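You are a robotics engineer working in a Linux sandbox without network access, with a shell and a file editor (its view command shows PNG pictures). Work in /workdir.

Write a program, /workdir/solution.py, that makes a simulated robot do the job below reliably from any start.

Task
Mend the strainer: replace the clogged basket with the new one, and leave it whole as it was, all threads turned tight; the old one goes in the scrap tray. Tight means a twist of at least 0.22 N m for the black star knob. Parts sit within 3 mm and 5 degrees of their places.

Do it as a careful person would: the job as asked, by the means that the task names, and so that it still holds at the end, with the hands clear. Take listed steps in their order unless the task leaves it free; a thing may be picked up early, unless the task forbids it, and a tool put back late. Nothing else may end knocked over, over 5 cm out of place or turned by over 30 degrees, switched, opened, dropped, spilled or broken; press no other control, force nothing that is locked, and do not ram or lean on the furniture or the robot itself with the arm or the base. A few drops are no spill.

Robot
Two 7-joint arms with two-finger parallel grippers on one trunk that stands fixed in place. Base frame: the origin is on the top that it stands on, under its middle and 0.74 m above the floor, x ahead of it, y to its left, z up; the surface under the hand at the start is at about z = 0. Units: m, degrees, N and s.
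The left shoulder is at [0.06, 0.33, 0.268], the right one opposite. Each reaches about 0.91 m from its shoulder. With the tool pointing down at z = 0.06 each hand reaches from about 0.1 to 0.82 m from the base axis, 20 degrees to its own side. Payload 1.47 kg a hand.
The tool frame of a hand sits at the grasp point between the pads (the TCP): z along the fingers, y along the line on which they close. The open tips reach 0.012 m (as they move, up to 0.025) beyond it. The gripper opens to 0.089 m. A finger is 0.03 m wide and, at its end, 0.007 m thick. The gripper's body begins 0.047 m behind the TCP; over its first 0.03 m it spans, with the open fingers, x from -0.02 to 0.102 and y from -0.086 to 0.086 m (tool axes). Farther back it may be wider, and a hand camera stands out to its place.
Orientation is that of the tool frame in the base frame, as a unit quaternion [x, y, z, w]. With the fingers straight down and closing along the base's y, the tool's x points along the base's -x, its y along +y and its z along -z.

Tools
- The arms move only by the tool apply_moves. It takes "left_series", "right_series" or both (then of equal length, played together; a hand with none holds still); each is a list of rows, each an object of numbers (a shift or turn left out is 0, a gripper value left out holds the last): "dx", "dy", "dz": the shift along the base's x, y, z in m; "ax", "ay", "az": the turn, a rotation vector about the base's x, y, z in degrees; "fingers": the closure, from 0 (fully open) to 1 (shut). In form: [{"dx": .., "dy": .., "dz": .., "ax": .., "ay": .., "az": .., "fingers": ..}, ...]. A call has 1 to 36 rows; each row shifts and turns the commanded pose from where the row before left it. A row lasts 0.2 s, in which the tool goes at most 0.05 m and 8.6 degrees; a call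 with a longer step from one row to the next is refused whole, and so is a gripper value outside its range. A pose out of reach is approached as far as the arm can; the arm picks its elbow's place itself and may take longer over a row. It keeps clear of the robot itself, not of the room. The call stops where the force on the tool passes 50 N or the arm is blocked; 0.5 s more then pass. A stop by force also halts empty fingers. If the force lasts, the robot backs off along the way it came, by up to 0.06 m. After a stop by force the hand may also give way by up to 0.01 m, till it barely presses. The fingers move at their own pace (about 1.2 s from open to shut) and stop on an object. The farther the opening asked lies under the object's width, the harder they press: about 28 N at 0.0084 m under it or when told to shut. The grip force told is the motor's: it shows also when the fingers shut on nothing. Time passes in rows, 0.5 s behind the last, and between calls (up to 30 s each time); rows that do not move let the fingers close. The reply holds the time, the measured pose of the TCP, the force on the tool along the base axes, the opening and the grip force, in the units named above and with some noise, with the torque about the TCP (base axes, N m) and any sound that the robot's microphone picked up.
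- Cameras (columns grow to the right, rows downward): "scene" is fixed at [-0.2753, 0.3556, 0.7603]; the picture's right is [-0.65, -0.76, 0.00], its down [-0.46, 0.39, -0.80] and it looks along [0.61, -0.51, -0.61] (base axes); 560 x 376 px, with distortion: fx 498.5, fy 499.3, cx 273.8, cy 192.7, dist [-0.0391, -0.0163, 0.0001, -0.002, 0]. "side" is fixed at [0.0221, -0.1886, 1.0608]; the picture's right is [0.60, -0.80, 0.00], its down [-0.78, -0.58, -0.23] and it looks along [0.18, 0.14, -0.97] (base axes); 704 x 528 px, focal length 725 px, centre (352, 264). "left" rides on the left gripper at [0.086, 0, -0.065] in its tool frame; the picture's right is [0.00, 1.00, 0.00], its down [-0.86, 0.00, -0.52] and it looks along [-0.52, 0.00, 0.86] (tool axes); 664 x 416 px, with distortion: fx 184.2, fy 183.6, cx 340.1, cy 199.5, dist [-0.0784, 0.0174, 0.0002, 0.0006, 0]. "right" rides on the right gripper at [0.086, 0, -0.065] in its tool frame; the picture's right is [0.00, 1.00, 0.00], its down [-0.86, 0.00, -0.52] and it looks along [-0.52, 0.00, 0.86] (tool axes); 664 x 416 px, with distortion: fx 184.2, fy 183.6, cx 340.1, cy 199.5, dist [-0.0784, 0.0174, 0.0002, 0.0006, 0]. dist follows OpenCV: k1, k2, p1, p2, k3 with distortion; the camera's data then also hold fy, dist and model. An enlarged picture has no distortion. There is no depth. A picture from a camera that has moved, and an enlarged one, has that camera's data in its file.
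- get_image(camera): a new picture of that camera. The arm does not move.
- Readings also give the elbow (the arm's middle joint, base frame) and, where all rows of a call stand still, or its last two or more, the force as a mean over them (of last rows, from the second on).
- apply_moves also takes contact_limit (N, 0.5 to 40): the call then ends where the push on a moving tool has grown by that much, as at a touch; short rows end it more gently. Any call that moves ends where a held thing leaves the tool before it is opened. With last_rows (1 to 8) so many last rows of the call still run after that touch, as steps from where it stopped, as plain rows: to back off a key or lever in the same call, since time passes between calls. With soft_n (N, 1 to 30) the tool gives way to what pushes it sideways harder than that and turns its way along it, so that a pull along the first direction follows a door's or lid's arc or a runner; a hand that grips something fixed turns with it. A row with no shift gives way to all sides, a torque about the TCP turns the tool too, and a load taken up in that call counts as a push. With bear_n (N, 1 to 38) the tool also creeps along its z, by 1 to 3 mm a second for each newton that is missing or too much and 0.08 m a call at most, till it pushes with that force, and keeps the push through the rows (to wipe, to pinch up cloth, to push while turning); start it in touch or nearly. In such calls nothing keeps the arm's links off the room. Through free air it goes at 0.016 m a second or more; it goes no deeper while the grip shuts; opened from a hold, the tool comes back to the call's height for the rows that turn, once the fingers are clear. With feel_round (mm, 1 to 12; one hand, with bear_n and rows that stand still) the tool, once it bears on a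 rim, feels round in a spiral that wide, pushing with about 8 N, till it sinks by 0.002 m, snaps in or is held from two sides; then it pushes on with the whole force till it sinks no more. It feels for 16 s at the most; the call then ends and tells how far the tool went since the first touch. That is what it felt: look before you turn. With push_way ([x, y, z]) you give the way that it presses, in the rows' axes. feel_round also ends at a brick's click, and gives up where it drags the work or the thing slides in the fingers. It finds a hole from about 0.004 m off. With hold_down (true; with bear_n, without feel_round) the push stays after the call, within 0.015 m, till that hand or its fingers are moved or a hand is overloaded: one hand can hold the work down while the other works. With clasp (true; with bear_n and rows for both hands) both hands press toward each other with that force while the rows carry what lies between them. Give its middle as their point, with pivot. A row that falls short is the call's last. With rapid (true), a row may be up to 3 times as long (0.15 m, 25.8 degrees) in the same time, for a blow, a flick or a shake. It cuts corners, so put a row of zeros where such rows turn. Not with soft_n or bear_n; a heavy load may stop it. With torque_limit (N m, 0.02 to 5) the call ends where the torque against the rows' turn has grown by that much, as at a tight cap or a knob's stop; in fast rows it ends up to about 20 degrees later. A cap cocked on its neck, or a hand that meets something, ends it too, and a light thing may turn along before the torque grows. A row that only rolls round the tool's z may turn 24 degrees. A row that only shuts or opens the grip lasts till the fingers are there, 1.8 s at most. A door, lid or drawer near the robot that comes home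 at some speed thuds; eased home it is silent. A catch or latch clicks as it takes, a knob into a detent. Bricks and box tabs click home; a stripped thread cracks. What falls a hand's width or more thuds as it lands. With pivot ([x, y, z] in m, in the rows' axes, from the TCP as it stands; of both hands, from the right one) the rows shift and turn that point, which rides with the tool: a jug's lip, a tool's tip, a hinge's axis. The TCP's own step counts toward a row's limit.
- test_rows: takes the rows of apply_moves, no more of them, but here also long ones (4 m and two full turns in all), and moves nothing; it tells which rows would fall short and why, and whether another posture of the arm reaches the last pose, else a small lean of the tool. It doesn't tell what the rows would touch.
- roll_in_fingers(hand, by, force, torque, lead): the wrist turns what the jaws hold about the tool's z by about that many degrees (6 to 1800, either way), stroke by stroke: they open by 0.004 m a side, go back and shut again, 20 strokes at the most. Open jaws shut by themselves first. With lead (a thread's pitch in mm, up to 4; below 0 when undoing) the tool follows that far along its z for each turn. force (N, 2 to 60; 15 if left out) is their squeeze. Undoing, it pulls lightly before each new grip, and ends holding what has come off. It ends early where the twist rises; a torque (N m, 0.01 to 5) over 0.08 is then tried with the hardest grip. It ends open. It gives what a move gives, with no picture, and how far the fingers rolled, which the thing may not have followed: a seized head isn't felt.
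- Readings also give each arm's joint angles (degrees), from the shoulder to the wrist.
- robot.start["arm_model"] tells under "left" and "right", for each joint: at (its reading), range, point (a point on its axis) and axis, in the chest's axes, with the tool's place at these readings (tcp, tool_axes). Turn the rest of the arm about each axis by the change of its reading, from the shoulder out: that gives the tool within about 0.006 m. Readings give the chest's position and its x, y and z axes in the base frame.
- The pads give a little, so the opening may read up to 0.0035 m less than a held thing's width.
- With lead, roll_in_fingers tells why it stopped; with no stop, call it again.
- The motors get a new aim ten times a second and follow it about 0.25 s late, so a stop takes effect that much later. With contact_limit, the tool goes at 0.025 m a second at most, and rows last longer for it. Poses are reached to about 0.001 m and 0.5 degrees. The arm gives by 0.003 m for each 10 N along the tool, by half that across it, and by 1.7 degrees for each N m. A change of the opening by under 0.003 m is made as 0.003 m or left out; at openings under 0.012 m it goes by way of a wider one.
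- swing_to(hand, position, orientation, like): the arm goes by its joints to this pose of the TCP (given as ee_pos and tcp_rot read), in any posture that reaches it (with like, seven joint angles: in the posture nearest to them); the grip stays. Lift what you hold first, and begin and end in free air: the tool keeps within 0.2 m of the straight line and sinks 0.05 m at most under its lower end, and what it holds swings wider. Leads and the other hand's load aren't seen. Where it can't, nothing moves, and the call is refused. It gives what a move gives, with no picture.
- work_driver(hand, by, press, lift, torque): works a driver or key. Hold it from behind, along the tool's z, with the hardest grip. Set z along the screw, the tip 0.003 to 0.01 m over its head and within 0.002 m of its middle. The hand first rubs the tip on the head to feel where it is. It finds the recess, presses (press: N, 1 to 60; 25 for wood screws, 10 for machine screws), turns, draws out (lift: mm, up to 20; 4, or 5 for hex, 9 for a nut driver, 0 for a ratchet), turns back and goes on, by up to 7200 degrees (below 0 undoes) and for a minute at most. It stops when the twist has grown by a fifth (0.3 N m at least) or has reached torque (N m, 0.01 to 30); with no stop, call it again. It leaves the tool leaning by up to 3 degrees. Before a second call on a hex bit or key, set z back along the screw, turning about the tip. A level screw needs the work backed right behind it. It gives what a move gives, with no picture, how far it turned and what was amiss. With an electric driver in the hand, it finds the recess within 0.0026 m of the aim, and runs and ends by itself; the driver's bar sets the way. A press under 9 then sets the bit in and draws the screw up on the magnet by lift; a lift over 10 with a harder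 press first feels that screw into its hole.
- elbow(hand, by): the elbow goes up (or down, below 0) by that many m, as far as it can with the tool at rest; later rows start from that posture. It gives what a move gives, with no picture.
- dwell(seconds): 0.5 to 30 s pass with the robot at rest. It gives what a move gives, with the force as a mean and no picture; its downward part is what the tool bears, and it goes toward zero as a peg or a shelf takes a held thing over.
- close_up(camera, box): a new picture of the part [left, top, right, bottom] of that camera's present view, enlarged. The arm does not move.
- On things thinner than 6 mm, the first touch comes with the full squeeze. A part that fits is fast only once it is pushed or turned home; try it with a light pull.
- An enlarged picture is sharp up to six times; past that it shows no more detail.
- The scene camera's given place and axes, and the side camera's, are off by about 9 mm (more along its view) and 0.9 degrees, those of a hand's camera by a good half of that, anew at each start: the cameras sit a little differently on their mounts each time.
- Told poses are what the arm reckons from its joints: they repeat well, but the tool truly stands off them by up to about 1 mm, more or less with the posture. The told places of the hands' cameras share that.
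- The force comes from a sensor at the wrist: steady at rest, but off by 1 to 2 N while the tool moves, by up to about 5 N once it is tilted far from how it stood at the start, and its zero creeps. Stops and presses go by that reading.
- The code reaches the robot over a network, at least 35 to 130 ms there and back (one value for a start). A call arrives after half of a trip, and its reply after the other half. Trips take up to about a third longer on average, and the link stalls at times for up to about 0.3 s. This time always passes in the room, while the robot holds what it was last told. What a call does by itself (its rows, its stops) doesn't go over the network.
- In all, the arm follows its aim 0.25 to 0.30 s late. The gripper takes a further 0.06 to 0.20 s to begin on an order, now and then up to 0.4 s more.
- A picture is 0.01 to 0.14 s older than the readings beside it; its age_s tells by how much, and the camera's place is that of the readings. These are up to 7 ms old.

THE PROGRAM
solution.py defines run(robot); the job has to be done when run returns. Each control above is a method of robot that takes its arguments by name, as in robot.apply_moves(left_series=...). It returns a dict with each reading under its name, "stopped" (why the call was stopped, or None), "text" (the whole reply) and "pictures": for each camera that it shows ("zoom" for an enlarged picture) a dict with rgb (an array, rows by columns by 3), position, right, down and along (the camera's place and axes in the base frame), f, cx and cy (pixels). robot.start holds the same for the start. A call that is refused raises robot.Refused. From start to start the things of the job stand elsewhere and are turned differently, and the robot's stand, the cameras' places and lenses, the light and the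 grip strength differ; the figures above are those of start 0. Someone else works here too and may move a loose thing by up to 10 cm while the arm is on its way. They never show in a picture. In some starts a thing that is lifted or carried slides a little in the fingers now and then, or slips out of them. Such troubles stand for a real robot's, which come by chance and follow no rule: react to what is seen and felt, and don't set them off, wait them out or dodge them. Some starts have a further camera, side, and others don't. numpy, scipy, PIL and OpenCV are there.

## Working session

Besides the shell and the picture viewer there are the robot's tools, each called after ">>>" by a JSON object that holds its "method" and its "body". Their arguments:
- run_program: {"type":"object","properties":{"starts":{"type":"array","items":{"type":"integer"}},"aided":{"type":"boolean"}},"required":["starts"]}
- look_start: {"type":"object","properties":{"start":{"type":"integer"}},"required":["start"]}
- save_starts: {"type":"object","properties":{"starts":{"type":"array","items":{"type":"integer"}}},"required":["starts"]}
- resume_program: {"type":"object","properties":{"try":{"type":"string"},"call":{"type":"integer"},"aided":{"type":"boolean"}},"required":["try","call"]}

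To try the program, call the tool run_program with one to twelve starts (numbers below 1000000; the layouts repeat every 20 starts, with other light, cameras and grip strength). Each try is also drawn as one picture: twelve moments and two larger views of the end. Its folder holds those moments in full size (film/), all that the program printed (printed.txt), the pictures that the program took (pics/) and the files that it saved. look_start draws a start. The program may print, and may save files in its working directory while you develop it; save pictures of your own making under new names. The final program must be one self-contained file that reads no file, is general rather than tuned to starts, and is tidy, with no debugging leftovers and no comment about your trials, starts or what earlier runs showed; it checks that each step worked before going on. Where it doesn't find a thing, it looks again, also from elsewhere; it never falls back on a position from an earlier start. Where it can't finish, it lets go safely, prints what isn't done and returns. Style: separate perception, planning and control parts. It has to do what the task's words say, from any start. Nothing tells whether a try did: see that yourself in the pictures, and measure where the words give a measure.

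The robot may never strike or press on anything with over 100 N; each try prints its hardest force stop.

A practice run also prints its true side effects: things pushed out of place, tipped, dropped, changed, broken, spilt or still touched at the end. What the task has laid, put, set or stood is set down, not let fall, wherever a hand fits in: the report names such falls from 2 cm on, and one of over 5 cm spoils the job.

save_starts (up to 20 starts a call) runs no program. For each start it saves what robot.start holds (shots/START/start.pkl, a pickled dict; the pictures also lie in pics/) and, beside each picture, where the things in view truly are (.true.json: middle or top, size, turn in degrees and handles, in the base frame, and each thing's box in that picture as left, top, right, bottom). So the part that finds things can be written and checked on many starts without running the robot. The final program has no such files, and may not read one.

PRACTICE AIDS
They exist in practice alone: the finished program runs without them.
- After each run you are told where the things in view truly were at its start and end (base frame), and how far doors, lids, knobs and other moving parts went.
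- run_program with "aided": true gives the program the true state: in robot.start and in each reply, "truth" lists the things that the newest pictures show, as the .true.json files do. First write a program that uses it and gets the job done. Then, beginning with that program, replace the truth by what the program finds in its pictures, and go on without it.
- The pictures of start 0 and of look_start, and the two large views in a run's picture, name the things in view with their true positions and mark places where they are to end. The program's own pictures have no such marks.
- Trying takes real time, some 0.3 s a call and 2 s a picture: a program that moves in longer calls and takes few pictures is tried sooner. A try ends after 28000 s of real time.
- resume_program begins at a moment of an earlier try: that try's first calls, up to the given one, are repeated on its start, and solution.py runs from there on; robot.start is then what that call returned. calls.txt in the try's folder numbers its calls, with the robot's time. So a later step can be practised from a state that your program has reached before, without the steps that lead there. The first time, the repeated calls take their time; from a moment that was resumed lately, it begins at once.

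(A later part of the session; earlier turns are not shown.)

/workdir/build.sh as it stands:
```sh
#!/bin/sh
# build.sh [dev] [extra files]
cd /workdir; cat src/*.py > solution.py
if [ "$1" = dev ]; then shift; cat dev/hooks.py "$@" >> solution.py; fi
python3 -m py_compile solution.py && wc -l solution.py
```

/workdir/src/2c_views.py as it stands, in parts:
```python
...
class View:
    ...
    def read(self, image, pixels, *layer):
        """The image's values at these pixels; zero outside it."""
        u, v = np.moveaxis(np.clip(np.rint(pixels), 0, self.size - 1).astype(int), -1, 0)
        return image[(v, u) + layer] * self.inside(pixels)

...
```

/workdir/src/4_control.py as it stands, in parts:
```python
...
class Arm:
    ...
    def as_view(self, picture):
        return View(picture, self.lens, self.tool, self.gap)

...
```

```bash
cd /workdir && cat src/4_control.py dev/hooks.py src/2e_measure.py
```

```text
# ----------------------------------------------------------------------------------------------
# Control: one arm with its gripper and camera
# ----------------------------------------------------------------------------------------------

MAX_ROWS = 36
FREE_STEP, CARRY_STEP, FEEL_STEP = 0.04, 0.025, 0.004
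TURN_STEP, ROLL_STEP = 8.2, 24
ROLLING_GAP = 0.046
STILL = {}


def rows_along(poses, step, turn_step=TURN_STEP):
    """Rows that lead through the poses at an even pace."""
    changes = np.array([np.r_[b.p - a.p, turn_between(a.R, b.R)] for a, b in zip(poses, poses[1:])])
    spans = np.maximum(np.linalg.norm(changes[:, :3], axis=1) / step, np.linalg.norm(changes[:, 3:], axis=1) / turn_step)
    ends = np.cumsum(spans + 1e-9)
    rows, before = [], poses[0]
    for mark in np.linspace(0, ends[-1], int(ends[-1]) + 2)[1:]:
        i = min(np.searchsorted(ends, mark), len(ends) - 1)
        change = changes[i] * (1 - (ends[i] - mark) / (spans[i] + 1e-9))
        pose = Pose(poses[i].p + change[:3], turn(change[3:]) @ poses[i].R)
        values = np.r_[pose.p - before.p, turn_between(before.R, pose.R)]
        rows.append(dict(zip(('dx', 'dy', 'dz', 'ax', 'ay', 'az'), values.tolist())))
        before = pose
    return rows


def roll_rows(angle, rise=0.0):
    count = max(1, int(np.ceil(abs(angle) / ROLL_STEP)))
    return [{'az': float(angle / count), 'dz': float(rise / count)}] * count


def fingers_row(gap):
    return {'fingers': float(np.clip(1 - gap / FULL_GAP, 0, 1))}


def regrip_rows(angle, shift=(0, 0, 0)):
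    """Lets go of a knob, rolls back round it and grips it again."""
    return [fingers_row(ROLLING_GAP), dict(zip(('dx', 'dy', 'dz'), map(float, shift))), *roll_rows(angle),
            STILL, STILL, fingers_row(0)]


class Arm:
    def __init__(self, robot, side):
        self.robot, self.side, self.reply = robot, side, robot.start
        self.lens, self.calibrated = Lens(), False
        self.first_view = self.as_view(robot.start['pictures'][side])
        self.load = self.held = None

    def reading(self, name):
        return np.array(self.reply[f'{self.side}_{name}'], float)

    @property
    def tool(self):
        return Pose(self.reading('ee_pos'), Rotation.from_quat(self.reading('tcp_rot')).as_matrix())

    @property
    def gap(self):
        return float(self.reading('finger_gap'))

    def as_view(self, picture):
        return View(picture, self.lens, self.tool, self.gap)

    def view(self):
        self.reply = self.robot.get_image(camera=self.side)
        return self.as_view(self.reply['pictures'][self.side])

    def zoom(self, points, margin):
        """An enlarged picture of the points with a margin (m) round them."""
        sample = self.first_view
        pixels = sample.project(points, self.tool @ sample.tool.inverse() @ sample.camera)
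        low, high = np.clip(pixels.min(axis=0), 0, sample.size), np.clip(pixels.max(axis=0), 0, sample.size)
        pad = margin * sample.focal[0] / np.linalg.norm(points.mean(axis=0) - self.tool(0.08 * toward(0) - 0.06 * UP))
        half = sample.size / 2 * np.clip(((high - low + 2 * pad) / sample.size).max(), 1 / 6, 1)
        middle = np.clip((low + high) / 2, half, sample.size - half)
        box = np.rint(np.r_[middle - half, middle + half]).astype(int).tolist()
        return self.as_view(self.robot.close_up(camera=self.side, box=box)['pictures']['zoom'])

    def play(self, rows, **limits):
        """Runs the rows, and tells whether one of the limits given ended them."""
        for first in range(0, len(rows), MAX_ROWS):
            self.reply = self.robot.apply_moves(**{f'{self.side}_series': rows[first:first + MAX_ROWS]}, **limits)
            stop = self.reply['stopped'] or ''
            if self.load and ('left the tool' in stop or self.gap < 0.005):
                raise Lost(self.load)
            if limits and stop:
                return True
            if stop or 'out of reach' in self.reply['text']:
                raise Setback(stop or 'a pose was out of reach')
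        return False

    def reaches(self, poses):
        """Whether the arm could go through these poses."""
        rows = next(rows for rows in (rows_along([self.tool, *poses], 0.03 * k, 12 * k) for k in range(1, 20))
                    if len(rows) <= MAX_ROWS)
        try:
            return 'would fall short' not in self.robot.test_rows(**{f'{self.side}_series': rows})['text']
        except self.robot.Refused:
            return False

    def follow(self, legs, gap=None):
        """Goes through each list of poses in turn; the fingers take up the gap after the first."""
        rows, start = [], self.tool
        for leg in legs:
            rows += rows_along([start, *leg], CARRY_STEP if self.load else FREE_STEP)
            rows.append(STILL if gap is None else fingers_row(gap))
            start = leg[-1]
        self.play(rows)
        for _ in range(2):
            tool = self.tool
            if np.linalg.norm(start.p - tool.p) > 4e-4 or np.linalg.norm(turn_between(tool.R, start.R)) > 0.3:
                self.play(rows_along([tool, start], CARRY_STEP))

    def feel_to(self, pose, force):
        """Goes slowly to the pose, and tells whether a touch ended the move."""
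        return self.play(rows_along([self.tool, pose], FEEL_STEP), contact_limit=force)

    def set_gap(self, gap):
        self.play([fingers_row(gap)])

    def release(self, gap):
        self.load = self.held = None
        self.set_gap(gap)

    def swing(self, pose, joints):
        try:
            self.reply = self.robot.swing_to(hand=self.side, position=pose.p.tolist(), like=joints,
                                             orientation=Rotation.from_matrix(pose.R).as_quat().tolist())
        except self.robot.Refused as refusal:
            raise Setback(f'the {self.side} arm could not swing: {refusal}') from refusal

    def swing_home(self):
        self.swing(home_pose(self.side), [0, -20, 0, 120, 0, 80, 0])

    def swing_to_rest(self):
        """Stands the arm upright over its shoulder, out of the other's way."""
        self.swing(tool_pose(SHOULDERS[self.side] + [0.111, 0, 0.897], 0, 155), [0, -10, 0, 35, 0, 0, 0])


# ---- dev hooks (not in the final file) ----
import time as _time, pickle as _pickle, traceback as _tb
np.set_printoptions(precision=4, suppress=True, linewidth=220)
_LOG = open('log.txt', 'w'); _S = dict(n=0, t=0, truth=[], robot=None, depth=0)
def _log(*a): print(f"{_S['n']:4d} {_S['t']:6.1f}", ' ' * _S['depth'], *a, file=_LOG, flush=True)
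_NAMES = {'knob': 'knob', 'bar': 'clamp bar', 'bell': 'bell', 'plug': 'plug', 'old basket': 'clogged', 'new basket': 'new basket', 'tray': 'tray'}
class _Spy:
    def __init__(s, r): s._r = r; s.start = r.start; s.Refused = r.Refused
    def __getattr__(s, name):
        def call(**k):
            _S['n'] += 1
            try: r = getattr(s._r, name)(**k)
            except s._r.Refused as e: _log('REFUSED', name, str(e)[:200]); raise
            if r.get('clock') is not None: _S['t'] = r['clock']
            if 'truth' in r and r.get('pictures'): _S['truth'] = r['truth']
            ex = [l for l in r['text'].split('\n') if any(w in l for w in ('out of reach', 'fall short', 'sound', 'heard'))]
            if r.get('stopped') or ex: _log('  .', name, (r.get('stopped') or '')[:110], '|', ' / '.join(ex)[:170])
            return r
        return call
def _err(kind, pose):
    L = [t for t in _S['truth'] if _NAMES[kind] in t['name'] and 'centre' in t]
    if not L: return ''
    h = {'knob': .022, 'bar': .012, 'bell': .108, 'plug': .035, 'tray': .04}.get(kind, .072); c = pose(h / 2 * UP)
    t = min(L, key=lambda t: np.linalg.norm(c - t['centre']))
    return f"err {((c - t['centre']) * 1000).round(1)} ttilt {t['tilt']}"
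def _ps(p): return f'{p.p} yaw {p.yaw:.0f} tilt {p.tilt:.0f}'
def _wrapf(name, after):
    f = globals()[name]
    def g(*a, **k):
        t = _time.process_time(); r = f(*a, **k); after(r, _time.process_time() - t, *a, **k); return r
    globals()[name] = g
def _save(tag, kind, pose, view, others):
    pic, lens, tool, gap = view.source
    _pickle.dump(dict(kind=kind, pose=(pose.p, pose.R), pic=pic, mount=(lens.mount.p, lens.mount.R), table=lens.table_colour, tool=(tool.p, tool.R), gap=gap, truth=_S['truth']), open(f"m_{_S['n']}_{tag}.pkl", 'wb'))
def _a_rest(r, dt, kind, pose, view, others, *a):
    if _S.get('quiet'): return
    _log('  rest', kind, f'{r[0]:.2f}', _ps(r[1]), _err(kind, r[1]))
    if r[0] < .47: _save('rest', kind, pose, view, others)
def _a_held(r, dt, kind, held, view, others):
    _log('  held', kind, f'{r[0]:.2f}', 'moved', ((r[1].p - held.p) * 1000).round(1), f'lean {upright_lean(r[1]):.1f}', _err(kind, view.tool @ r[1]))
    if r[0] < .33: _save('held', kind, held, view, others)
_wrapf('measure_resting', _a_rest); _wrapf('measure_held', _a_held)
_idf = identify
def identify(kind, point, view, others):
    _S['quiet'] = 1; r = _idf(kind, point, view, others); _S['quiet'] = 0
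    _log('  identify', kind, f'{r[0]:.2f}', _ps(r[1]), _err(kind, r[1])); _save('id', kind, Pose(point), view, others); return r
_wrapf('candidates', lambda r, dt, kind, *a, **k: _log('  cand', kind, f'{dt:.1f}s', [(round(float(s), 2), p.p[:2].round(3).tolist(), round(p.tilt)) for s, p in r[:3]]))
_wrapf('calibrate', lambda r, dt, views, *a: _log('  calib', f'{r[0]:.2f}', _ps(r[1]), (views[0].lens.mount.p * 1000).round(1), _err('bar', r[1].raised(.152))))
_wrapf('choose_main_side', lambda r, dt, *a: _log('  main', r))
_wrapf('choose_grips', lambda r, dt, *a: _log('  grips', r[0], f'{dt:.1f}s', [(round(c, 1), round(t.yaw), round(t.lean)) for c, t in r[1][:3]]))
def _wrapm(cls, name, after=None, before=True):
    f = getattr(cls, name)
    def g(self, *a, **k):
        if before: _log(name, *[getattr(x, 'name', type(x).__name__ if isinstance(x, Goal) else x) for x in a if isinstance(x, (Part, Goal, str))])
        _S['depth'] += 1
        try: r = f(self, *a, **k)
        except (Setback, Trouble) as e:
            if not hasattr(e, 'told'): e.told = 1; _log('!!', type(e).__name__, str(e)[:150])
            raise
        finally: _S['depth'] -= 1
        if after: after(self, r, *a, **k)
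        return r
    setattr(cls, name, g)
for _n in ('take_off', 'scrap', 'put_on', 'make_tight', 'search', 'fetch', 'set_down', 'unscrew', 'run_down', 'withdraw', 'let_go', 'calibrate'): _wrapm(Worker, _n)
_wrapm(Worker, 'approach', lambda s, r, ch, *a, **k: _log('  at', s.arm.side, s.arm.tool.p, f'yaw {s.arm.tool.yaw:.0f} lean {s.arm.tool.lean:.0f}', 'NONE' if r is None else f'cost {[c for c, t in ch if t is r][0]:.1f}'), False)
_wrapm(Worker, 'take', lambda s, r, *a: _log('  gap', s.arm.gap), False)
_wrapm(Worker, 'take_knob', lambda s, r, k, *a, **kw: _log('  stroke', np.round(s.strokes[k])), False)
_wrapm(Arm, 'feel_to', lambda s, r, pose, f: _log('  felt', r, 'dz', round((s.tool.p[2] - pose.p[2]) * 1000, 1), s.reading('wrist_force')), False)
def _a_play(s, r, rows, **k):
    if any(abs(x.get('az', 0)) > 10 or x.get('az') == -4 or x.get('dz') == .003 for x in rows) and not any('ax' in x for x in rows):
        _log('   ~', s.tool.p, f'{s.tool.yaw:.0f}', s.gap, s.reading('wrist_force'), s.reading('torque'))
_wrapm(Arm, 'play', _a_play, False)
def _a_map(s, r):
    G = s.scene.ground; im = cv2.applyColorMap((np.minimum(G.height / .28, 1) * 255).astype(np.uint8), cv2.COLORMAP_JET); im[G.height == 0] = 200; im[G.relief(s.scene.things()) > 0] = 0
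    cv2.imwrite('ground.png', im[::-1, ::-1])
_wrapm(Worker, 'map_table', _a_map, False)
_run = run
def run(robot):
    try: _run(_Spy(robot))
    except Exception: _log(_tb.format_exc()); raise
    finally: _log('END')


# ----------------------------------------------------------------------------------------------
# Perception: measuring a thing from near by
# ----------------------------------------------------------------------------------------------

FIT_SPANS = (0.003, 0.002, 0.0015, 0.001, 0.001)


def fitted(shape, pose, view, frame, doubts, others):
    """The likeness and the pose after a fit in which the thing may shift and turn in a frame."""
    def moved(change):
        return nudged(frame, change) @ frame.inverse() @ pose

    change = fit_edges(shape, [view], lambda values, _: (moved(values), view.camera), np.array(doubts), FIT_SPANS, others)
    return likeness(shape, moved(change), view.coarse(frame.p, 0.0005), np.zeros((1, 3)), others, 300)[0], moved(change)


def measure_resting(kind, pose, view, others, reach=0.012):
    """The likeness and the true pose of a thing that lies about as posed."""
    shape = shape_of(kind)
    frame = Pose(pose(shape.middle))
    level = pose.tilt < 5 or pose.tilt > 175
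    yaws = [0] if level and kind in ROUND_KINDS else steps(30, 6)
    coarse = view.coarse(frame.p, search_resolution(shape) * 0.7)
    starts = [best_shift(shape, frame @ upright([0, 0, 0], yaw) @ frame.inverse() @ pose, coarse, reach, others)
              for yaw in yaws]
    pose = max(starts, key=lambda start: start[0])[1]
    shifts = lattice(steps(reach, 0.0008), steps(reach, 0.0008), [0])
    pose = pose.shifted(shifts[likeness(shape, pose, view.coarse(frame.p, 0.0008), shifts, others, 400).argmax()])
    doubts = [0.004, 0.004, 3e-4, 0.01, 0.01, 6] if level else [0.004, 0.004, 0.002, 6, 6, 6]
    return fitted(shape, pose, view, Pose(pose(shape.middle)), doubts, others)


def identify(kind, point, view, others):
    """The likeness and the pose of a thing that stands or lies on the table near the point."""
    shape = shape_of(kind)
    coarse = view.coarse(point, search_resolution(shape) * 0.7)
    found = [best_shift(shape, pose.shifted(point * (1 - UP)), coarse, 0.02, others)
             for pose in rests(kind) + rests(kind, fallen=True)]
    return max((measure_resting(kind, pose, view, others, 0.005) for pose in distinct(shape, found, 4)),
               key=lambda fit: fit[0])


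def measure_held(kind, held, view, others):
    """The likeness and the true pose (tool frame) of a thing that may have slid in the fingers.

    Of the poses that fit about equally well, the one that has slid and tipped the least is taken.
    """
    shape, tool = shape_of(kind), view.tool
    frame = tool @ Pose([0, 0, PAD_MIDDLE])
    coarse = view.coarse(tool.p, 0.0007)
    slides = lattice([0], [0], np.arange(-0.02, 0.008, 0.0007))
    fits = []
    for pitches, shifts, spare, weight in (([0], np.zeros((1, 3)), 1, 1.0), ([0], slides, 1, 0.95),
                                           (steps(18, 3), slides, 6, 0.85)):
        trials = []
        for pitch, spin in product(pitches, steps(30, 10)[1:] if kind == 'knob' else [0]):
            pose = nudged(frame, np.array([0, 0, 0, 0, pitch, 0])) @ frame.inverse() @ tool @ held @ upright(0 * UP, spin)
            scores = likeness(shape, pose, coarse, shifts, others, 160) * (1 - abs(pitch) / 150)
            trials.append((scores.max(), pose.shifted(shifts[scores.argmax()])))
        doubts = [0.001, 5e-4, 0.002, 0.3, 0.4 * spare, 3 if kind == 'knob' else 0.5]
        score, pose = fitted(shape, max(trials, key=lambda trial: trial[0])[1], view, frame, doubts, others)
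        fits.append((weight * score, score, tool.inverse() @ pose))
    return max(fits, key=lambda fit: fit[0])[1:]


class Scene:
    """What is known of the workplace: the strainer's site, the parts' poses and the ground."""

    def __init__(self, site):
        self.ground = None
        self.poses = {}
        self.set_site(site)

    def set_site(self, site):
        self.site = site
        self.poses.update({part: self.seat(part) for part in (OLD_BASKET, PLUG, BELL, BAR, *KNOBS)})

    def seat(self, part):
        return self.site @ Pose(part.seat)

    def on_strainer(self, part):
        x, y, z = self.site.inverse()(self.poses[part].p)
        return abs(x) < 0.1 and abs(y) < 0.06 and z > 0.025 and self.poses[part].tilt < 20

    def showing(self):
        """The parts that are to be seen on the strainer."""
        mounted = [part for part in self.poses if self.on_strainer(part)]
        return tuple(part for part in mounted if BELL not in mounted or part in (BELL, BAR, *KNOBS))

    def things(self, *but, strainer=True):
        """(shape, pose) pairs of all that is known, but for these parts."""
        parts = [part for part in self.poses if part not in but and (strainer or not self.on_strainer(part))]
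        return [(strainer_shape(()), self.site)] * strainer + [
            (shape_of('tray walls' if part is TRAY else part.kind), self.poses[part]) for part in parts]

    def taken(self, part, point):
        """Whether another part is known to be at this point."""
        return any(other is not part and other is not TRAY
                   and np.linalg.norm(pose(other.height / 2 * UP) - point) < 0.025 for other, pose in self.poses.items())
```

```bash
cd /workdir && cat src/2a_shapes.py src/2b_models.py src/2c_views.py
```

```text
# ----------------------------------------------------------------------------------------------
# Perception: what the things look like
# ----------------------------------------------------------------------------------------------

ANY, HOLE, BLACK, GREY, MESH, BROWN, RED, YELLOW, BLUE = range(9)
SAMPLE_STEP = 0.008
CIRCLE = np.array([toward(angle) for angle in range(0, 360, 10)])


def subdivide(corners):
    """Points along a polyline, with the number of the stretch that each but the last begins."""
    points, stretches = [], []
    for i, (a, b) in enumerate(zip(corners[:-1], corners[1:])):
        count = int(np.ceil(np.linalg.norm(b - a) / SAMPLE_STEP))
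        points += [a + (b - a) * k / count for k in range(count)]
        stretches += [i] * count
    return np.array(points + [corners[-1]]), np.array(stretches)


def unit(vectors):
    return vectors / np.maximum(np.linalg.norm(vectors, axis=-1, keepdims=True), 1e-12)


class Solid:
    """A convex body: an outline swept along a profile of (radius, z, colour from there on).

    It holds samples of its faces and of the edges between them, and its bounding planes.
    """

    def __init__(self, profile, at, outline=CIRCLE):
        levels, stretches = subdivide(np.array([row[:2] for row in profile]))
        grid = at(levels[:, :1, None] * outline + levels[:, 1:, None] * UP)
        beside = np.roll(grid, -1, axis=1)
        spans = np.cross(beside[1:] - grid[:-1], grid[1:] - beside[:-1]) / 2
        normals = unit(spans)
        middles = (grid[1:] + grid[:-1] + beside[1:] + beside[:-1]) / 4
        colours = np.array([profile[i][2] for i in stretches])[:, None] + np.zeros(len(outline), int)
        self.faces = np.dstack([middles, normals, colours, np.linalg.norm(spans, axis=-1)]).reshape(-1, 8)
        rings = np.dstack([(grid + beside)[1:-1] / 2, (beside - grid)[1:-1], normals[:-1], normals[1:],
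                           colours[:-1] != colours[1:]])
        ribs = np.dstack([(grid[1:] + grid[:-1]) / 2, grid[1:] - grid[:-1], normals,
                          np.roll(normals, 1, axis=1), 0 * colours])
        self.edges = np.vstack([rings.reshape(-1, 13), ribs.reshape(-1, 13)])
        bend = np.sum(self.edges[:, 6:9] * self.edges[:, 9:12], axis=1)
        self.edges[bend < np.cos(np.radians(40)), 12] = 1
        self.edges = self.edges[(bend < 0.9999) | (self.edges[:, 12] > 0)]
        planes = np.dstack([normals, np.sum(normals * middles, axis=-1)]).reshape(-1, 4)
        self.planes = planes[np.unique(planes.round(5), axis=0, return_index=True)[1]]

    def hides(self, points, eye):
        """Whether the body stands between each point and the eye."""
        normals, offsets = self.planes[:, :3], self.planes[:, 3] - 2e-4
        outside = points @ normals.T - offsets
        change = normals @ eye - offsets - outside
        crossing = -outside / np.where(np.abs(change) < 1e-12, 1e-12, change)
        enters = np.where(change < 0, crossing, 0).max(axis=1)
        leaves = np.where(change >= 0, crossing, 1).min(axis=1)
        return enters < leaves


def drum(radius, low, high, colour, at=Pose()):
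    return Solid([(0, low, colour), (radius, low, colour), (radius, high, colour), (0, high)], at)


def block(length, width, low, high, colour, at=Pose()):
    corners = np.array([(1, -1, 0), (1, 1, 0), (-1, 1, 0), (-1, -1, 0), (1, -1, 0)]) * [length / 2, width / 2, 0]
    half = min(length, width) / 2
    profile = [(0, low, colour), (half, low, colour), (half, high, colour), (0, high)]
    return Solid(profile, at, subdivide(corners)[0][:-1] / half)


def ball_round(points):
    middle = (points.min(axis=0) + points.max(axis=0)) / 2
    return middle, np.linalg.norm(points - middle, axis=1).max()


class Shape:
    """A thing made of solids."""

    def __init__(self, *solids):
        self.solids = solids
        self.edges = np.vstack([solid.edges for solid in solids])
        self.faces = np.vstack([solid.faces for solid in solids])
        self.middle, self.reach = ball_round(self.edges[:, :3])
        self.centres, self.radii = map(np.array, zip(*[ball_round(solid.edges[:, :3]) for solid in solids]))

    def hides(self, points, eye):
        offsets = self.centres - eye
        near = np.sum(offsets ** 2, axis=1) - (unit(points - eye) @ offsets.T) ** 2 < (self.radii + 0.001) ** 2
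        hidden = np.zeros(len(points), bool)
        for i in np.flatnonzero(near.any(axis=0)):
            hidden[near[:, i]] |= self.solids[i].hides(points[near[:, i]], eye)
        return hidden

    def visible_edges(self, eye, count):
        """About so many points, evenly spread on the edges that the eye sees, with directions."""
        sight = eye - self.edges[:, :3]
        one = np.sum(sight * self.edges[:, 6:9], axis=1) > 0
        other = np.sum(sight * self.edges[:, 9:12], axis=1) > 0
        edges = self.edges[(one != other) | (one & (self.edges[:, 12] > 0))]
        chosen, within = spread(np.linalg.norm(edges[:, 3:6], axis=1) ** 0.5, 2 * count)
        points = edges[chosen, :3] + within[:, None] * edges[chosen, 3:6]
        seen = np.flatnonzero(~self.hides(points, eye))
        seen = seen[spread(np.ones(len(seen)), min(count, len(seen)))[0]]
        return points[seen], unit(edges[chosen[seen], 3:6])

    def visible_faces(self, eye, count):
        """About so many points on the coloured faces that the eye sees, with their colours."""
        facing = np.sum(unit(eye - self.faces[:, :3]) * self.faces[:, 3:6], axis=1)
        faces = self.faces[spread(self.faces[:, 7] * facing * (facing > 0.3) * (self.faces[:, 6] > HOLE),
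                                  2 * count)[0]]
        faces = faces[~self.hides(faces[:, :3], eye)]
        return faces[:, :3], faces[:, 6].astype(int)


def spread(sizes, count):
    """Even steps through a row of pieces: the piece each falls in, and where (-0.5 to 0.5)."""
    ends = np.cumsum(sizes)
    if len(ends) == 0 or ends[-1] == 0:
        return np.zeros(0, int), np.zeros(0)
    marks = (np.arange(count) + 0.5) * ends[-1] / count
    pieces = np.searchsorted(ends, marks)
    return pieces, 0.5 - (ends[pieces] - marks) / sizes[pieces]


def knob_solids(at):
    core = [(0, 0.009, BLACK), (0.01456, 0.009, BLACK), (0.01456, 0.022, BLACK), (0.00423, 0.022, HOLE), (0, 0.022)]
    hub = [(0, 0, HOLE), (0.00423, 0, ANY), (0.0113, 0, ANY), (0.0113, 0.009, ANY), (0, 0.009)]
    lobes = [drum(0.0055, 0.009, 0.021, BLACK, at @ Pose(0.01315 * toward(a))) for a in range(0, 360, 60)]
    return [Solid(hub, at), Solid(core, at), *lobes]


def bar_solids(at):
    holes = [drum(0.0048, -1e-4, 0.0121, HOLE, at @ Pose([x, 0, 0])) for x in (-STUD_OFFSET, STUD_OFFSET)]
    return [block(0.1677, 0.030, 0, 0.012, YELLOW, at), *holes]


def bell_solids(at):
    body = [(0, 0, HOLE), (0.032, 0, GREY), (0.036, 0, GREY), (0.036, 0.080, GREY), (0.0336, 0.0874, ANY), (0, 0.0888)]
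    return [Solid(body, at), drum(0.0131, 0.0883, 0.108, GREY, at)]


def plug_solids(at):
    handle = [(0, 0.015, RED), (0.0079, 0.015, RED), (0.0079, 0.0332, RED), (0.0073, 0.0345, RED),
              (0.0061, 0.035, RED), (0, 0.035)]
    return [drum(0.0186, 0, 0.013, BLACK, at), drum(0.0227, 0.013, 0.0177, GREY, at), Solid(handle, at)]


def basket_solids(at, colour):
    return [Solid([(0, 0, ANY), (0.023, 0, colour), (0.023, 0.072, ANY), (0.021, 0.072, HOLE), (0, 0.072)], at)]


def base_solids():
    solids = [block(0.1837, 0.1095, 0, 0.008, BLUE), drum(0.0393, 0.008, 0.044, ANY)]
    for side in (-1, 1):
        stud = Pose([side * STUD_OFFSET, 0, 0])
        solids += [drum(0.0074, 0.008, 0.152, ANY, stud), drum(0.004, 0.152, STUD_TOP, ANY, stud),
                   drum(0.0105, 0.039, 0.068, ANY, Pose([0, 0, 0.025], turn([90 * side, 0, 0]))),
                   *[drum(0.00575, 0.008, 0.014, ANY, Pose([side * 0.0782, y, 0])) for y in (-0.041, 0.041)]]
    return solids


SOLIDS = {'knob': knob_solids, 'bar': bar_solids, 'bell': bell_solids, 'plug': plug_solids,
          'old basket': partial(basket_solids, colour=BROWN), 'new basket': partial(basket_solids, colour=MESH)}

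# A thing's telling colour, the height at which it shows, and how far off it may be seen in a search.
MARKS = {'knob': (BLACK, 0.015, 0.02), 'bar': (YELLOW, 0.006, 0.012), 'bell': (GREY, 0.09, 0.03),
         'plug': (RED, 0.02, 0.03), 'old basket': (BROWN, 0.04, 0.02), 'new basket': (MESH, 0.06, 0.025),
         'tray': (RED, 0.02, 0.002), 'strainer': (YELLOW, 0.164, 0.012)}


@cache
def shape_of(kind):
    if kind == 'tray':
        return Shape(block(*TRAY_SIZE[:2], 0, TRAY_SIZE[2], RED))
    if kind == 'tray walls':
        length, width, height = TRAY_SIZE
        return Shape(*[block(0.006, span, 0, height, RED, upright((across / 2 - 0.003) * toward(angle), angle))
                       for angle, (across, span) in zip(range(0, 360, 90), [(length, width), (width, length)] * 2)])
    if kind == 'strainer':
        return Shape(base_solids()[0], bar_solids(Pose(BAR.seat))[0], drum(0.036, 0.008, 0.13, ANY),
                     *[drum(0.017, 0.173, 0.186, BLACK, Pose(knob.seat * (1 - UP))) for knob in KNOBS])
    return Shape(*SOLIDS[kind](Pose()))


@cache
def strainer_shape(parts):
    """The strainer's base with these parts in their seats."""
    return Shape(*base_solids(), *[solid for part in parts for solid in SOLIDS[part.kind](Pose(part.seat))])


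@cache
def hand_shape(gap):
    tip = finger_tip(gap)
    solids = [block(0.06, 0.19, -0.11, -0.044, ANY)]
    for side in (-1, 1):
        solids += [block(0.033, 0.013, -0.03, tip + 0.002, ANY, Pose([0, side * (gap / 2 + 0.006), 0])),
                   block(0.036, 0.04, -0.05, tip - 0.035, ANY, Pose([0, side * (gap / 2 + 0.022), 0]))]
    return Shape(*solids)


# ----------------------------------------------------------------------------------------------
# Perception: pictures, and matching shapes to them
# ----------------------------------------------------------------------------------------------

EDGE_NOISE = 0.0015


def ramp(value, low, high):
    return np.clip((value - low) / (high - low), 0, 1)


class Lens:
    """What is known of a hand camera: the error of its mount, and the table's colour in it."""

    def __init__(self):
        self.mount = Pose()
        self.table_colour = None


class View:
    """A picture from a hand camera, with the hand as it stood in it."""

    def __init__(self, picture, lens, tool, gap, shrink=1.0):
        self.source = (picture, lens, tool, gap)
        self.lens, self.tool = lens, tool
        self.hand = hand_shape(round(gap, 3))
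        axes = np.column_stack([picture['right'], picture['down'], picture['along']])
        self.told = Pose(picture['position'], Rotation.from_matrix(axes).as_matrix())
        full = np.asarray(picture['rgb'], np.float32)
        self.size = np.round(np.array(full.shape[1::-1]) / shrink).astype(int)
        self.rgb = cv2.resize(full, self.size, interpolation=cv2.INTER_AREA)
        scale = self.size / np.array(full.shape[1::-1])
        self.focal = np.array([picture['f'], picture.get('fy', picture['f'])]) * scale
        self.centre = np.array([picture['cx'], picture['cy']]) * scale - 0.5
        self.distortion = picture.get('dist', np.zeros(5))

    @property
    def camera(self):
        return self.told @ self.lens.mount

    def coarse(self, point, resolution):
        """The same view with pixels of at least that size (m) at the point."""
        return View(*self.source, shrink=max(1.0, resolution / self.pixel_size(point)))

    def pixel_size(self, point):
        return max(self.camera.inverse()(point)[2], 0.02) / self.focal[0]

    def project(self, points, camera=None):
        local = (camera or self.camera).inverse()(points)
        depth = np.maximum(local[..., 2], 1e-3)
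        x, y = local[..., 0] / depth, local[..., 1] / depth
        k1, k2, p1, p2, k3 = self.distortion
        r2 = np.minimum(x * x + y * y, 6.0)
        gain = 1 + r2 * (k1 + r2 * (k2 + r2 * k3))
        bent = [x * gain + 2 * p1 * x * y + p2 * (r2 + 2 * x * x),
                y * gain + p1 * (r2 + 2 * y * y) + 2 * p2 * x * y]
        return np.stack(bent, axis=-1) * self.focal + self.centre

    def inside(self, pixels):
        return np.all((pixels >= 1) & (pixels <= self.size - 2), axis=-1)

    def read(self, image, pixels, *layer):
        """The image's values at these pixels; zero outside it."""
        u, v = np.moveaxis(np.clip(np.rint(pixels), 0, self.size - 1).astype(int), -1, 0)
        return image[(v, u) + layer] * self.inside(pixels)

    def shows(self, points, others=()):
        """Whether each point is in the picture and hidden neither by the hand nor by others."""
        clear = self.inside(self.project(points))
        for shape, pose in [(self.hand, self.tool), *others]:
            into = pose.inverse()
            clear &= ~shape.hides(into(points), into(self.camera.p))
        return clear

    @cached_property
    def tones(self):
        """Logarithmic colour, in which an edge counts alike in light and in shade."""
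        return np.log(cv2.GaussianBlur(self.rgb, (0, 0), 0.7) + 15)

    @cached_property
    def slopes(self):
        """The strength of the edge at each pixel, and its doubled direction scaled by that."""
        gx, gy = (cv2.Sobel(self.tones, cv2.CV_32F, *order) / 8 for order in ((1, 0), (0, 1)))
        xx, yy, xy = (np.mean(pair, axis=2) for pair in (gx * gx, gy * gy, gx * gy))
        return np.dstack([xx + yy, xx - yy, 2 * xy])

    @cached_property
    def grain(self):
        return max(np.sqrt(np.percentile(self.slopes[..., 0], 30)), 0.002)

    @cached_property
    def edge_field(self):
        return cv2.GaussianBlur(self.slopes[..., 1:] / (self.slopes[..., :1] + (3 * self.grain) ** 2), (0, 0), 0.8)

    @cached_property
    def shades(self):
        """Colour relative to the table's."""
        table = self.lens.table_colour
        if table is None:
            table = np.median(self.rgb[:self.size[1] // 2], axis=(0, 1))
        return (cv2.GaussianBlur(self.rgb, (0, 0), 0.8) + 4) / (table + 4)

    @cached_property
    def colours(self):
        """For each colour, from 0 to 1, how well each pixel agrees with it."""
        r, g, b = np.moveaxis(self.shades, -1, 0)
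        plain = ramp(self.shades.max(axis=2) / self.shades.min(axis=2), 1.55, 1.25)
        rough = np.sqrt(cv2.GaussianBlur(self.slopes[..., 0], (0, 0), 1.5)) / self.grain
        maps = {ANY: np.ones_like(r),
                HOLE: np.ones_like(r),
                BLACK: ramp((r + g + b) / 3, 0.8, 0.6) * ramp(b / r, 1.7, 1.4),
                GREY: plain * ramp(g, 0.3, 0.5),
                MESH: plain * ramp(rough, 1.5, 3.5),
                BROWN: ramp(r / b, 1.05, 1.3) * ramp(g, 0.95, 0.75) * ramp(r / g, 2.0, 1.6),
                RED: ramp(r / g, 1.25, 1.6),
                YELLOW: ramp(g / b, 1.3, 1.8) * ramp(r / g, 1.6, 1.35),
                BLUE: ramp(b / r, 1.2, 1.5)}
        return np.dstack([maps[colour] for colour in sorted(maps)])


def edge_samples(shape, pose, view, others, count):
    """The shape's edge points in sight (its own frame), and their normals in the picture."""
    points, directions = shape.visible_edges(pose.inverse()(view.camera.p), count)
    clear = view.shows(pose(points), others)
    points, directions = points[clear], directions[clear]
    along = unit(view.project(pose(points + 1e-4 * directions)) - view.project(pose(points)))
    return points, along[:, ::-1] * [1, -1]


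def likeness(shape, pose, view, shifts, others=(), count=80):
    """How well the picture shows the shape at each shift from the pose: about 0 to 1."""
    points, normals = edge_samples(shape, pose, view, others, count)
    if len(points) < count / 4:
        return np.zeros(len(shifts))
    pixels = view.project(pose(points) + shifts[:, None])
    agreement = (view.read(view.edge_field, pixels, 0) * (normals[:, 0] ** 2 - normals[:, 1] ** 2)
                 + view.read(view.edge_field, pixels, 1) * 2 * normals[:, 0] * normals[:, 1])
    edges = agreement.sum(axis=1) / max(len(points), 0.6 * count)
    spots, colours = shape.visible_faces(pose.inverse()(view.camera.p), count // 3)
    clear = view.shows(pose(spots), others)
    if not clear.any():
        return edges / 2
    pixels = view.project(pose(spots[clear]) + shifts[:, None])
    return edges * view.read(view.colours, pixels, colours[clear]).mean(axis=1)


def nearest_edges(view, pixels, normals, span):
    """Along each normal, the offset of the best edge within the span (pixels), and its weight."""
    steps = np.arange(-np.ceil(span) - 2, np.ceil(span) + 2.1, 0.5)
    lines = pixels[:, None] + steps[:, None] * normals[:, None]
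    tones = 0
    for side in (-1.5, 0, 1.5):
        spots = (lines + side * normals[:, None, ::-1] * [1, -1]).astype(np.float32)
        tones = tones + cv2.remap(view.tones, spots, None, cv2.INTER_LINEAR, borderMode=cv2.BORDER_REPLICATE) / 3
    slope = np.sqrt(np.mean((tones[:, 2:] - tones[:, :-2]) ** 2, axis=2))
    before, here, after = slope[:, :-2], slope[:, 1:-1], slope[:, 2:]
    strength = here ** 2 / (here ** 2 + (3 * view.grain) ** 2)
    merit = (here >= before) * (here > after) * strength * here ** 0.3 * np.exp(-(steps[2:-2] / span) ** 2)
    best = (np.arange(len(pixels)), merit.argmax(axis=1))
    peak = 0.25 * (after - before)[best] / np.maximum((2 * here - before - after)[best], 1e-9)
    return steps[2:-2][best[1]] + np.clip(peak, -0.25, 0.25), strength[best] * (merit[best] > 0)


def nudged(pose, change, centre=(0, 0, 0)):
    """The pose shifted by change[:3] and turned by change[3:] about a point, all in its own frame."""
    rotation = turn(change[3:])
    return pose @ Pose(change[:3] + centre - rotation @ centre, rotation)


def fit_edges(shape, views, posed, doubts, spans, others=(), count=240):
    """Finds the unknowns with which the shape's edges fall on those of the pictures.

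    posed(unknowns, view) gives the poses of the shape and of the camera. The unknowns are
    expected to be zero within doubts. The edges are sought within the spans (m), one after another.
    """
    scaled = np.zeros(len(doubts))
    for span in spans:
        matches = []
        for view in views:
            pose, camera = posed(scaled * doubts, view)
            apparent = view.camera @ camera.inverse() @ pose
            points, normals = edge_samples(shape, apparent, view, others, count)
            if len(points):
                size = view.pixel_size(apparent(shape.middle))
                pixels = view.project(apparent(points))
                offsets, weights = nearest_edges(view, pixels, normals, max(span / size, 1.5))
                matches.append((view, points, normals, pixels + offsets[:, None] * normals, weights, size))
        if not matches:
            break

        def misses(values):
            rows = []
            for view, points, normals, targets, _, size in matches:
                pose, camera = posed(values * doubts, view)
                rows.append(size * np.sum((view.project(pose(points), camera) - targets) * normals, axis=1))
            return np.concatenate(rows)

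        for _ in range(3):
            miss = misses(scaled)
            slope = np.column_stack([misses(scaled + 1e-2 * step) - miss for step in np.eye(len(doubts))]) / 1e-2
            weights = np.concatenate([match[4] for match in matches]) / (1 + (2.5 * miss / span) ** 2) / EDGE_NOISE ** 2
            scaled -= np.linalg.solve(slope.T @ (slope * weights[:, None]) + np.eye(len(doubts)),
                                      slope.T @ (weights * miss) + scaled)
    return scaled * doubts
```

```bash
cd /workdir && cat src/2d_find.py
```

```text
# ----------------------------------------------------------------------------------------------
# Perception: the table, and finding things on it
# ----------------------------------------------------------------------------------------------

def lattice(*axes):
    return np.stack(np.meshgrid(*axes, indexing='ij'), axis=-1).reshape(-1, len(axes)).astype(float)


def steps(reach, step):
    count = round(reach / step)
    return np.arange(-count, count + 1) * step


def ring_round(site):
    return np.array([site.p + radius * toward(a) for radius in (0.13, 0.17, 0.21) for a in range(0, 360, 6)])


def table_colour(views, site):
    """The colour that the table round the strainer has in these views of one camera."""
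    ring = ring_round(site)
    samples = np.vstack([view.read(view.rgb, view.project(ring[view.shows(ring)])[:, None], np.arange(3))
                         for view in views])
    return np.median(samples, axis=0) if len(samples) else None


def table_pixels(view, site):
    """The pixels of bare table: smooth grey that hangs together with that round the strainer."""
    brightness = view.shades.mean(axis=2)
    smooth = view.slopes[..., 0] < np.maximum(3.2 * view.grain, 0.014) ** 2
    plain = view.shades.max(axis=2) < 1.16 * view.shades.min(axis=2)
    alike = (smooth & plain & (brightness > 0.45) & (brightness < 1.4)).astype(np.uint8)
    _, regions = cv2.connectedComponents(cv2.morphologyEx(alike, cv2.MORPH_OPEN, np.ones((4, 4))), connectivity=4)
    ring = ring_round(site)
    hits = np.bincount(view.read(regions, view.project(ring[view.shows(ring)])), minlength=1)
    table = [region for region in np.flatnonzero(hits >= 4)
             if region and 0.7 < np.median(brightness[regions == region]) < 1.2]
    return cv2.morphologyEx(np.isin(regions, table).astype(np.uint8), cv2.MORPH_CLOSE, np.ones((7, 7))) > 0


class Ground:
    """An upper bound on the height of whatever stands on the table, apart from the known things.

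    Space through which a camera saw the table is empty, and so is all above it.
    """
    CELL = 0.005
    CORNER = np.array([-0.35, -0.85])
    SIZE = (300, 340)
    LEVELS = np.arange(20) * 0.014

    def __init__(self, views, site, known):
        spots = self.CORNER + lattice(*[np.arange(0, n, 2) + 1 for n in self.SIZE]) * self.CELL
        points = np.dstack([spots[:, None].repeat(len(self.LEVELS), 1), self.LEVELS + np.zeros((len(spots), 1))])
        empty = np.any([view.read(table_pixels(view, site), view.project(points)) for view in views], axis=0)
        heights = np.cumprod(~empty, axis=1).sum(axis=1) * self.LEVELS[1]
        self.height = np.kron(heights.reshape(self.SIZE[0] // 2, -1), np.ones((2, 2)))
        self.clear(known)

    def clear(self, known):
        covered = ndimage.binary_fill_holes(self.relief(known) > 0)
        self.height[ndimage.distance_transform_edt(~covered) * self.CELL < 0.025] = 0

    def block(self, shape, pose):
        self.height = np.maximum(self.height, self.relief([(shape, pose)]))

    def cells(self, points):
        index = np.floor((np.asarray(points)[..., :2] - self.CORNER) / self.CELL).astype(int)
        return tuple(np.moveaxis(np.clip(index, 0, np.array(self.SIZE) - 1), -1, 0))

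    def relief(self, things):
        """The height map of these (shape, pose) pairs alone."""
        relief = np.zeros(self.SIZE)
        for shape, pose in things:
            for solid in shape.solids:
                points = pose(solid.edges[:, :3])
                hull = cv2.convexHull(np.column_stack(self.cells(points)[::-1]).astype(np.int32))
                relief = np.maximum(relief, cv2.fillConvexPoly(np.zeros(self.SIZE), hull, points[:, 2].max()))
        return relief


def resting(shape, rotation):
    """The pose in which the shape, so turned, lies on the table with its middle over the origin."""
    position = -rotation @ shape.middle
    position[2] = -(shape.edges[:, :3] @ rotation[2]).min()
    return Pose(position, rotation)


@cache
def rests(kind, fallen=False):
    """The ways in which a thing stands on the table, or those in which it may lie after a fall."""
    shape = shape_of(kind)
    period = {'knob': 60, 'bar': 180, 'tray': 180, 'strainer': 180}.get(kind, 10)
    poses = []
    for tilt in FALLEN_TILTS.get(kind, ()) if fallen else (0,):
        for yaw in range(0, period if tilt % 180 == 0 else 360, 10):
            poses.append(resting(shape, turn(yaw * UP) @ turn([0, tilt, 0]) @ turn(30 * UP * (0 < tilt < 180))))
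    return poses


def search_resolution(shape):
    return float(np.clip(shape.reach / 18, 0.0012, 0.004))


def best_shift(shape, pose, view, reach, others=(), rise=0.0):
    """The best likeness within reach of the pose, and the pose that has it."""
    step = 1.6 * search_resolution(shape)
    shifts = lattice(steps(reach, step), steps(reach, step), steps(rise, step))
    scores = likeness(shape, pose, view, shifts, others)
    return scores.max(), pose.shifted(shifts[scores.argmax()])


def promising(kind, marks, view):
    """Whether the picture has the thing's telling colour at each of these points."""
    colour = MARKS[kind][0]
    marked = view.colours[..., colour] > 0.4
    if colour in (GREY, MESH):
        marked &= view.slopes[..., 0] > (3 * view.grain) ** 2
    distance = ndimage.distance_transform_edt(~ndimage.binary_opening(marked, np.ones((2, 2))))
    depth = view.camera.inverse()(marks)[:, 2]
    return view.read(distance, view.project(marks)) * depth / view.focal[0] < MARKS[kind][2]


def distinct(shape, found, count):
    """The best few of these (likeness, pose) pairs that differ from one another."""
    kept = []
    for _, pose in sorted(found, key=lambda item: -item[0])[:200]:
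        if len(kept) < count and all(level_distance(pose(shape.middle), other(shape.middle)) > 0.02
                                     or abs(pose.tilt - other.tilt) > 10 for other in kept):
            kept.append(pose)
    return kept


def candidates(kind, views, centre, reach, others=(), fallen=False):
    """Where on the table the pictures may show the thing: (likeness, pose), the best first."""
    shape, poses = shape_of(kind), rests(kind, fallen)
    if not poses:
        return []
    cells = np.array([centre[0], centre[1], 0]) + lattice(steps(reach, 0.03), steps(reach, 0.03), [0])
    cells = cells[np.linalg.norm(cells[:, :2] - centre[:2], axis=1) < reach + 0.02]
    middles = cells + UP * np.mean([pose(MARKS[kind][1] * UP)[2] for pose in poses])
    views = [view.coarse(view.camera.p * [1, 1, 0] + middles[0, 2] * UP, search_resolution(shape)) for view in views]
    votes = np.array([promising(kind, middles, view) for view in views])
    shown = np.array([view.shows(middles, others) for view in views])
    votes &= shown & (2 * votes.sum(axis=0) >= shown.sum(axis=0))
    nearness = np.array([1 / np.linalg.norm(middles - view.camera.p, axis=1) for view in views]) * votes
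    found = [best_shift(shape, pose.shifted(cells[i]), views[k], 0.016, others)
             for i in range(len(cells)) for k in np.argsort(-nearness[:, i])[:2] if votes[k, i] for pose in poses]
    ranked = []
    for pose in distinct(shape, found, 10):
        scores = [best_shift(shape, pose, view, 0.008, others)[0] for view in views
                  if view.shows(pose(shape.middle)[None], others)[0]]
        ranked.append((sum(scores) / (len(scores) + 0.2), pose))
    return sorted(ranked, key=lambda item: -item[0])


def calibrate(views, site, parts):
    """Sets the mount of the camera that took these views; gives the strainer's likeness and pose."""
    shape, lens = strainer_shape(parts), views[0].lens
    coarse = [view.coarse(site(shape.middle), 0.0015) for view in views]
    shifts = lattice(*[steps(0.021, 0.003)] * 3)
    trials = [(turned, [likeness(shape, turned, view, shifts, count=120) for view in coarse])
              for turned in (site @ upright([0, 0, 0], yaw) for yaw in steps(10, 2.5))]
    site, scores = max(trials, key=lambda trial: np.max(trial[1], axis=1).sum())
    seen = shifts[np.argmax(scores, axis=1)]
    causes = np.vstack([np.column_stack([np.eye(3)[:, :2], -view.camera.R]) for view in views])
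    guess = np.linalg.lstsq(causes, seen.ravel(), rcond=0.05)[0]
    site, lens.mount = site.shifted([guess[0], guess[1], 0]), lens.mount @ Pose(guess[2:])

    def moved(unknowns):
        return site @ upright([unknowns[6], unknowns[7], 0], unknowns[8])

    unknowns = fit_edges(shape, views, lambda values, view: (moved(values), nudged(view.camera, values[:6])),
                         np.array([0.004] * 3 + [0.5] * 3 + [0.004, 0.004, 4]),
                         (0.005, 0.004, 0.003, 0.002, 0.0015, 0.001, 0.001), count=500)
    lens.mount = nudged(lens.mount, unknowns[:6])
    site = moved(unknowns)
    return np.mean([likeness(shape, site, view, np.zeros((1, 3)), count=200) for view in views]), site
```

>>> {"method": "run_program", "body": {"starts": [3,5], "aided": true}}

```text
start 3: the program crashed; ended at 7 s after 3 calls; force stops 0; side effects: none; picture: runs/013_start3/film.png
truly, at the start (base frame, m): new basket middle [0.199, -0.241, 0.036], turned -33.0 degrees; bell cover middle [0.26, -0.05, 0.098], turned -90.0 degrees; yellow clamp bar middle [0.26, -0.05, 0.158], turned -90.0 degrees; black star knob middle [0.26, 0.014, 0.175], turned -90.0 degrees; black star knob middle [0.26, -0.114, 0.175], turned -90.0 degrees; scrap tray top [0.28, -0.39, 0.004], turned -90.0 degrees; leaflet middle [0.502, -0.025, 0.133], turned -79.0 degrees; scrap tray middle [0.28, -0.39, 0.02], turned -90.0 degrees
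truly, at the end (base frame, m): new basket middle [0.199, -0.241, 0.036], turned -33.0 degrees; bell cover middle [0.26, -0.05, 0.098], turned -90.0 degrees; yellow clamp bar middle [0.26, -0.05, 0.158], turned -90.0 degrees; black star knob middle [0.26, 0.014, 0.175], turned -90.0 degrees; black star knob middle [0.26, -0.114, 0.175], turned -90.0 degrees; scrap tray top [0.28, -0.39, 0.004], turned -90.0 degrees; scrap tray middle [0.28, -0.39, 0.02], turned -90.0 degrees
Traceback (most recent call last):
  File "solution.py", line 1827, in run
    try: _run(_Spy(robot))
         ~~~~^^^^^^^^^^^^^
  File "solution.py", line 1741, in run
    steps_left[0][1]()
    ~~~~~~~~~~~~~~~~^^
  File "solution.py", line 1441, in survey
    self.scene = Scene(self.spot_strainer())
                       ~~~~~~~~~~~~~~~~~~^^
  File "solution.py", line 1457, in spot_strainer
    self.views.append(arm.view())
                      ~~~~~~~~^^
  File "solution.py", line 1286, in view
    return self.as_view(self.reply['pictures'][self.side])
           ~~~~~~~~~~~~^^^^^^^^^^^^^^^^^^^^^^^^^^^^^^^^^^^
  File "solution.py", line 1282, in as_view
    return View(picture, self.lens, self.tool, self.gap)
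                                    ^^^^^^^^^
  File "solution.py", line 1275, in tool
    return Pose(self.reading('ee_pos'), Rotation.from_quat(self.reading('tcp_rot')).as_matrix())
                ~~~~~~~~~~~~^^^^^^^^^^
  File "solution.py", line 1271, in reading
    return np.array(self.reply[f'{self.side}_{name}'], float)
                    ~~~~~~~~~~^^^^^^^^^^^^^^^^^^^^^^^
KeyError: 'left_ee_pos'

start 5: the program crashed; ended at 8 s after 3 calls; force stops 0; side effects: none; picture: runs/013_start5/film.png
truly, at the start (base frame, m): new basket middle [0.244, 0.096, 0.036], turned 46.0 degrees; bell cover middle [0.361, 0.205, 0.098], turned -135.0 degrees; yellow clamp bar middle [0.361, 0.205, 0.158], turned -135.0 degrees; black star knob middle [0.406, 0.25, 0.175], turned -135.0 degrees; black star knob middle [0.315, 0.16, 0.175], turned -135.0 degrees; scrap tray top [0.134, -0.05, 0.004], turned -135.0 degrees; red-plugged valve body middle [0.399, 0.506, 0.027], turned -122.0 degrees; leaflet middle [0.563, 0.019, 0.133], turned -127.0 degrees
truly, at the end (base frame, m): new basket middle [0.244, 0.096, 0.036], turned 46.0 degrees; bell cover middle [0.361, 0.205, 0.098], turned -135.0 degrees; yellow clamp bar middle [0.361, 0.205, 0.158], turned -135.0 degrees; black star knob middle [0.406, 0.25, 0.175], turned -135.0 degrees; black star knob middle [0.315, 0.16, 0.175], turned -135.0 degrees; scrap tray top [0.134, -0.05, 0.004], turned -135.0 degrees
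Traceback (most recent call last):
  File "solution.py", line 1827, in run
    try: _run(_Spy(robot))
         ~~~~^^^^^^^^^^^^^
  File "solution.py", line 1741, in run
    steps_left[0][1]()
    ~~~~~~~~~~~~~~~~^^
  File "solution.py", line 1441, in survey
    self.scene = Scene(self.spot_strainer())
                       ~~~~~~~~~~~~~~~~~~^^
  File "solution.py", line 1457, in spot_strainer
    self.views.append(arm.view())
                      ~~~~~~~~^^
  File "solution.py", line 1286, in view
    return self.as_view(self.reply['pictures'][self.side])
           ~~~~~~~~~~~~^^^^^^^^^^^^^^^^^^^^^^^^^^^^^^^^^^^
  File "solution.py", line 1282, in as_view
    return View(picture, self.lens, self.tool, self.gap)
                                    ^^^^^^^^^
  File "solution.py", line 1275, in tool
    return Pose(self.reading('ee_pos'), Rotation.from_quat(self.reading('tcp_rot')).as_matrix())
                ~~~~~~~~~~~~^^^^^^^^^^
  File "solution.py", line 1271, in reading
    return np.array(self.reply[f'{self.side}_{name}'], float)
                    ~~~~~~~~~~^^^^^^^^^^^^^^^^^^^^^^^
KeyError: 'left_ee_pos'
```

```bash
cd /workdir && python3 - <<'E'
import re
p='src/4_control.py'; s=open(p).read()
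s=s.replace("""        self.reply = self.robot.get_image(camera=self.side)
        return self.as_view(self.reply['pictures'][self.side])
""","""        return self.as_view(self.robot.get_image(camera=self.side)['pictures'][self.side])
""")
open(p,'w').write(s)
E
./build.sh dev; cat runs/013_start3/calls.txt | cut -c1-250; ls runs/013_start3 runs/013_start3/pics
```

```text
1828 solution.py
1 3.4 s swing_to
2 7.0 s swing_to
3 7.1 s get_image
runs/013_start3:
calls.txt
film
film.png
log.txt
pics
printed.txt
solution.py

runs/013_start3/pics:
000_left.json
000_left.png
000_right.json
000_right.png
000_scene.json
000_scene.png
000_side.json
000_side.png
004_left.json
004_left.png
```

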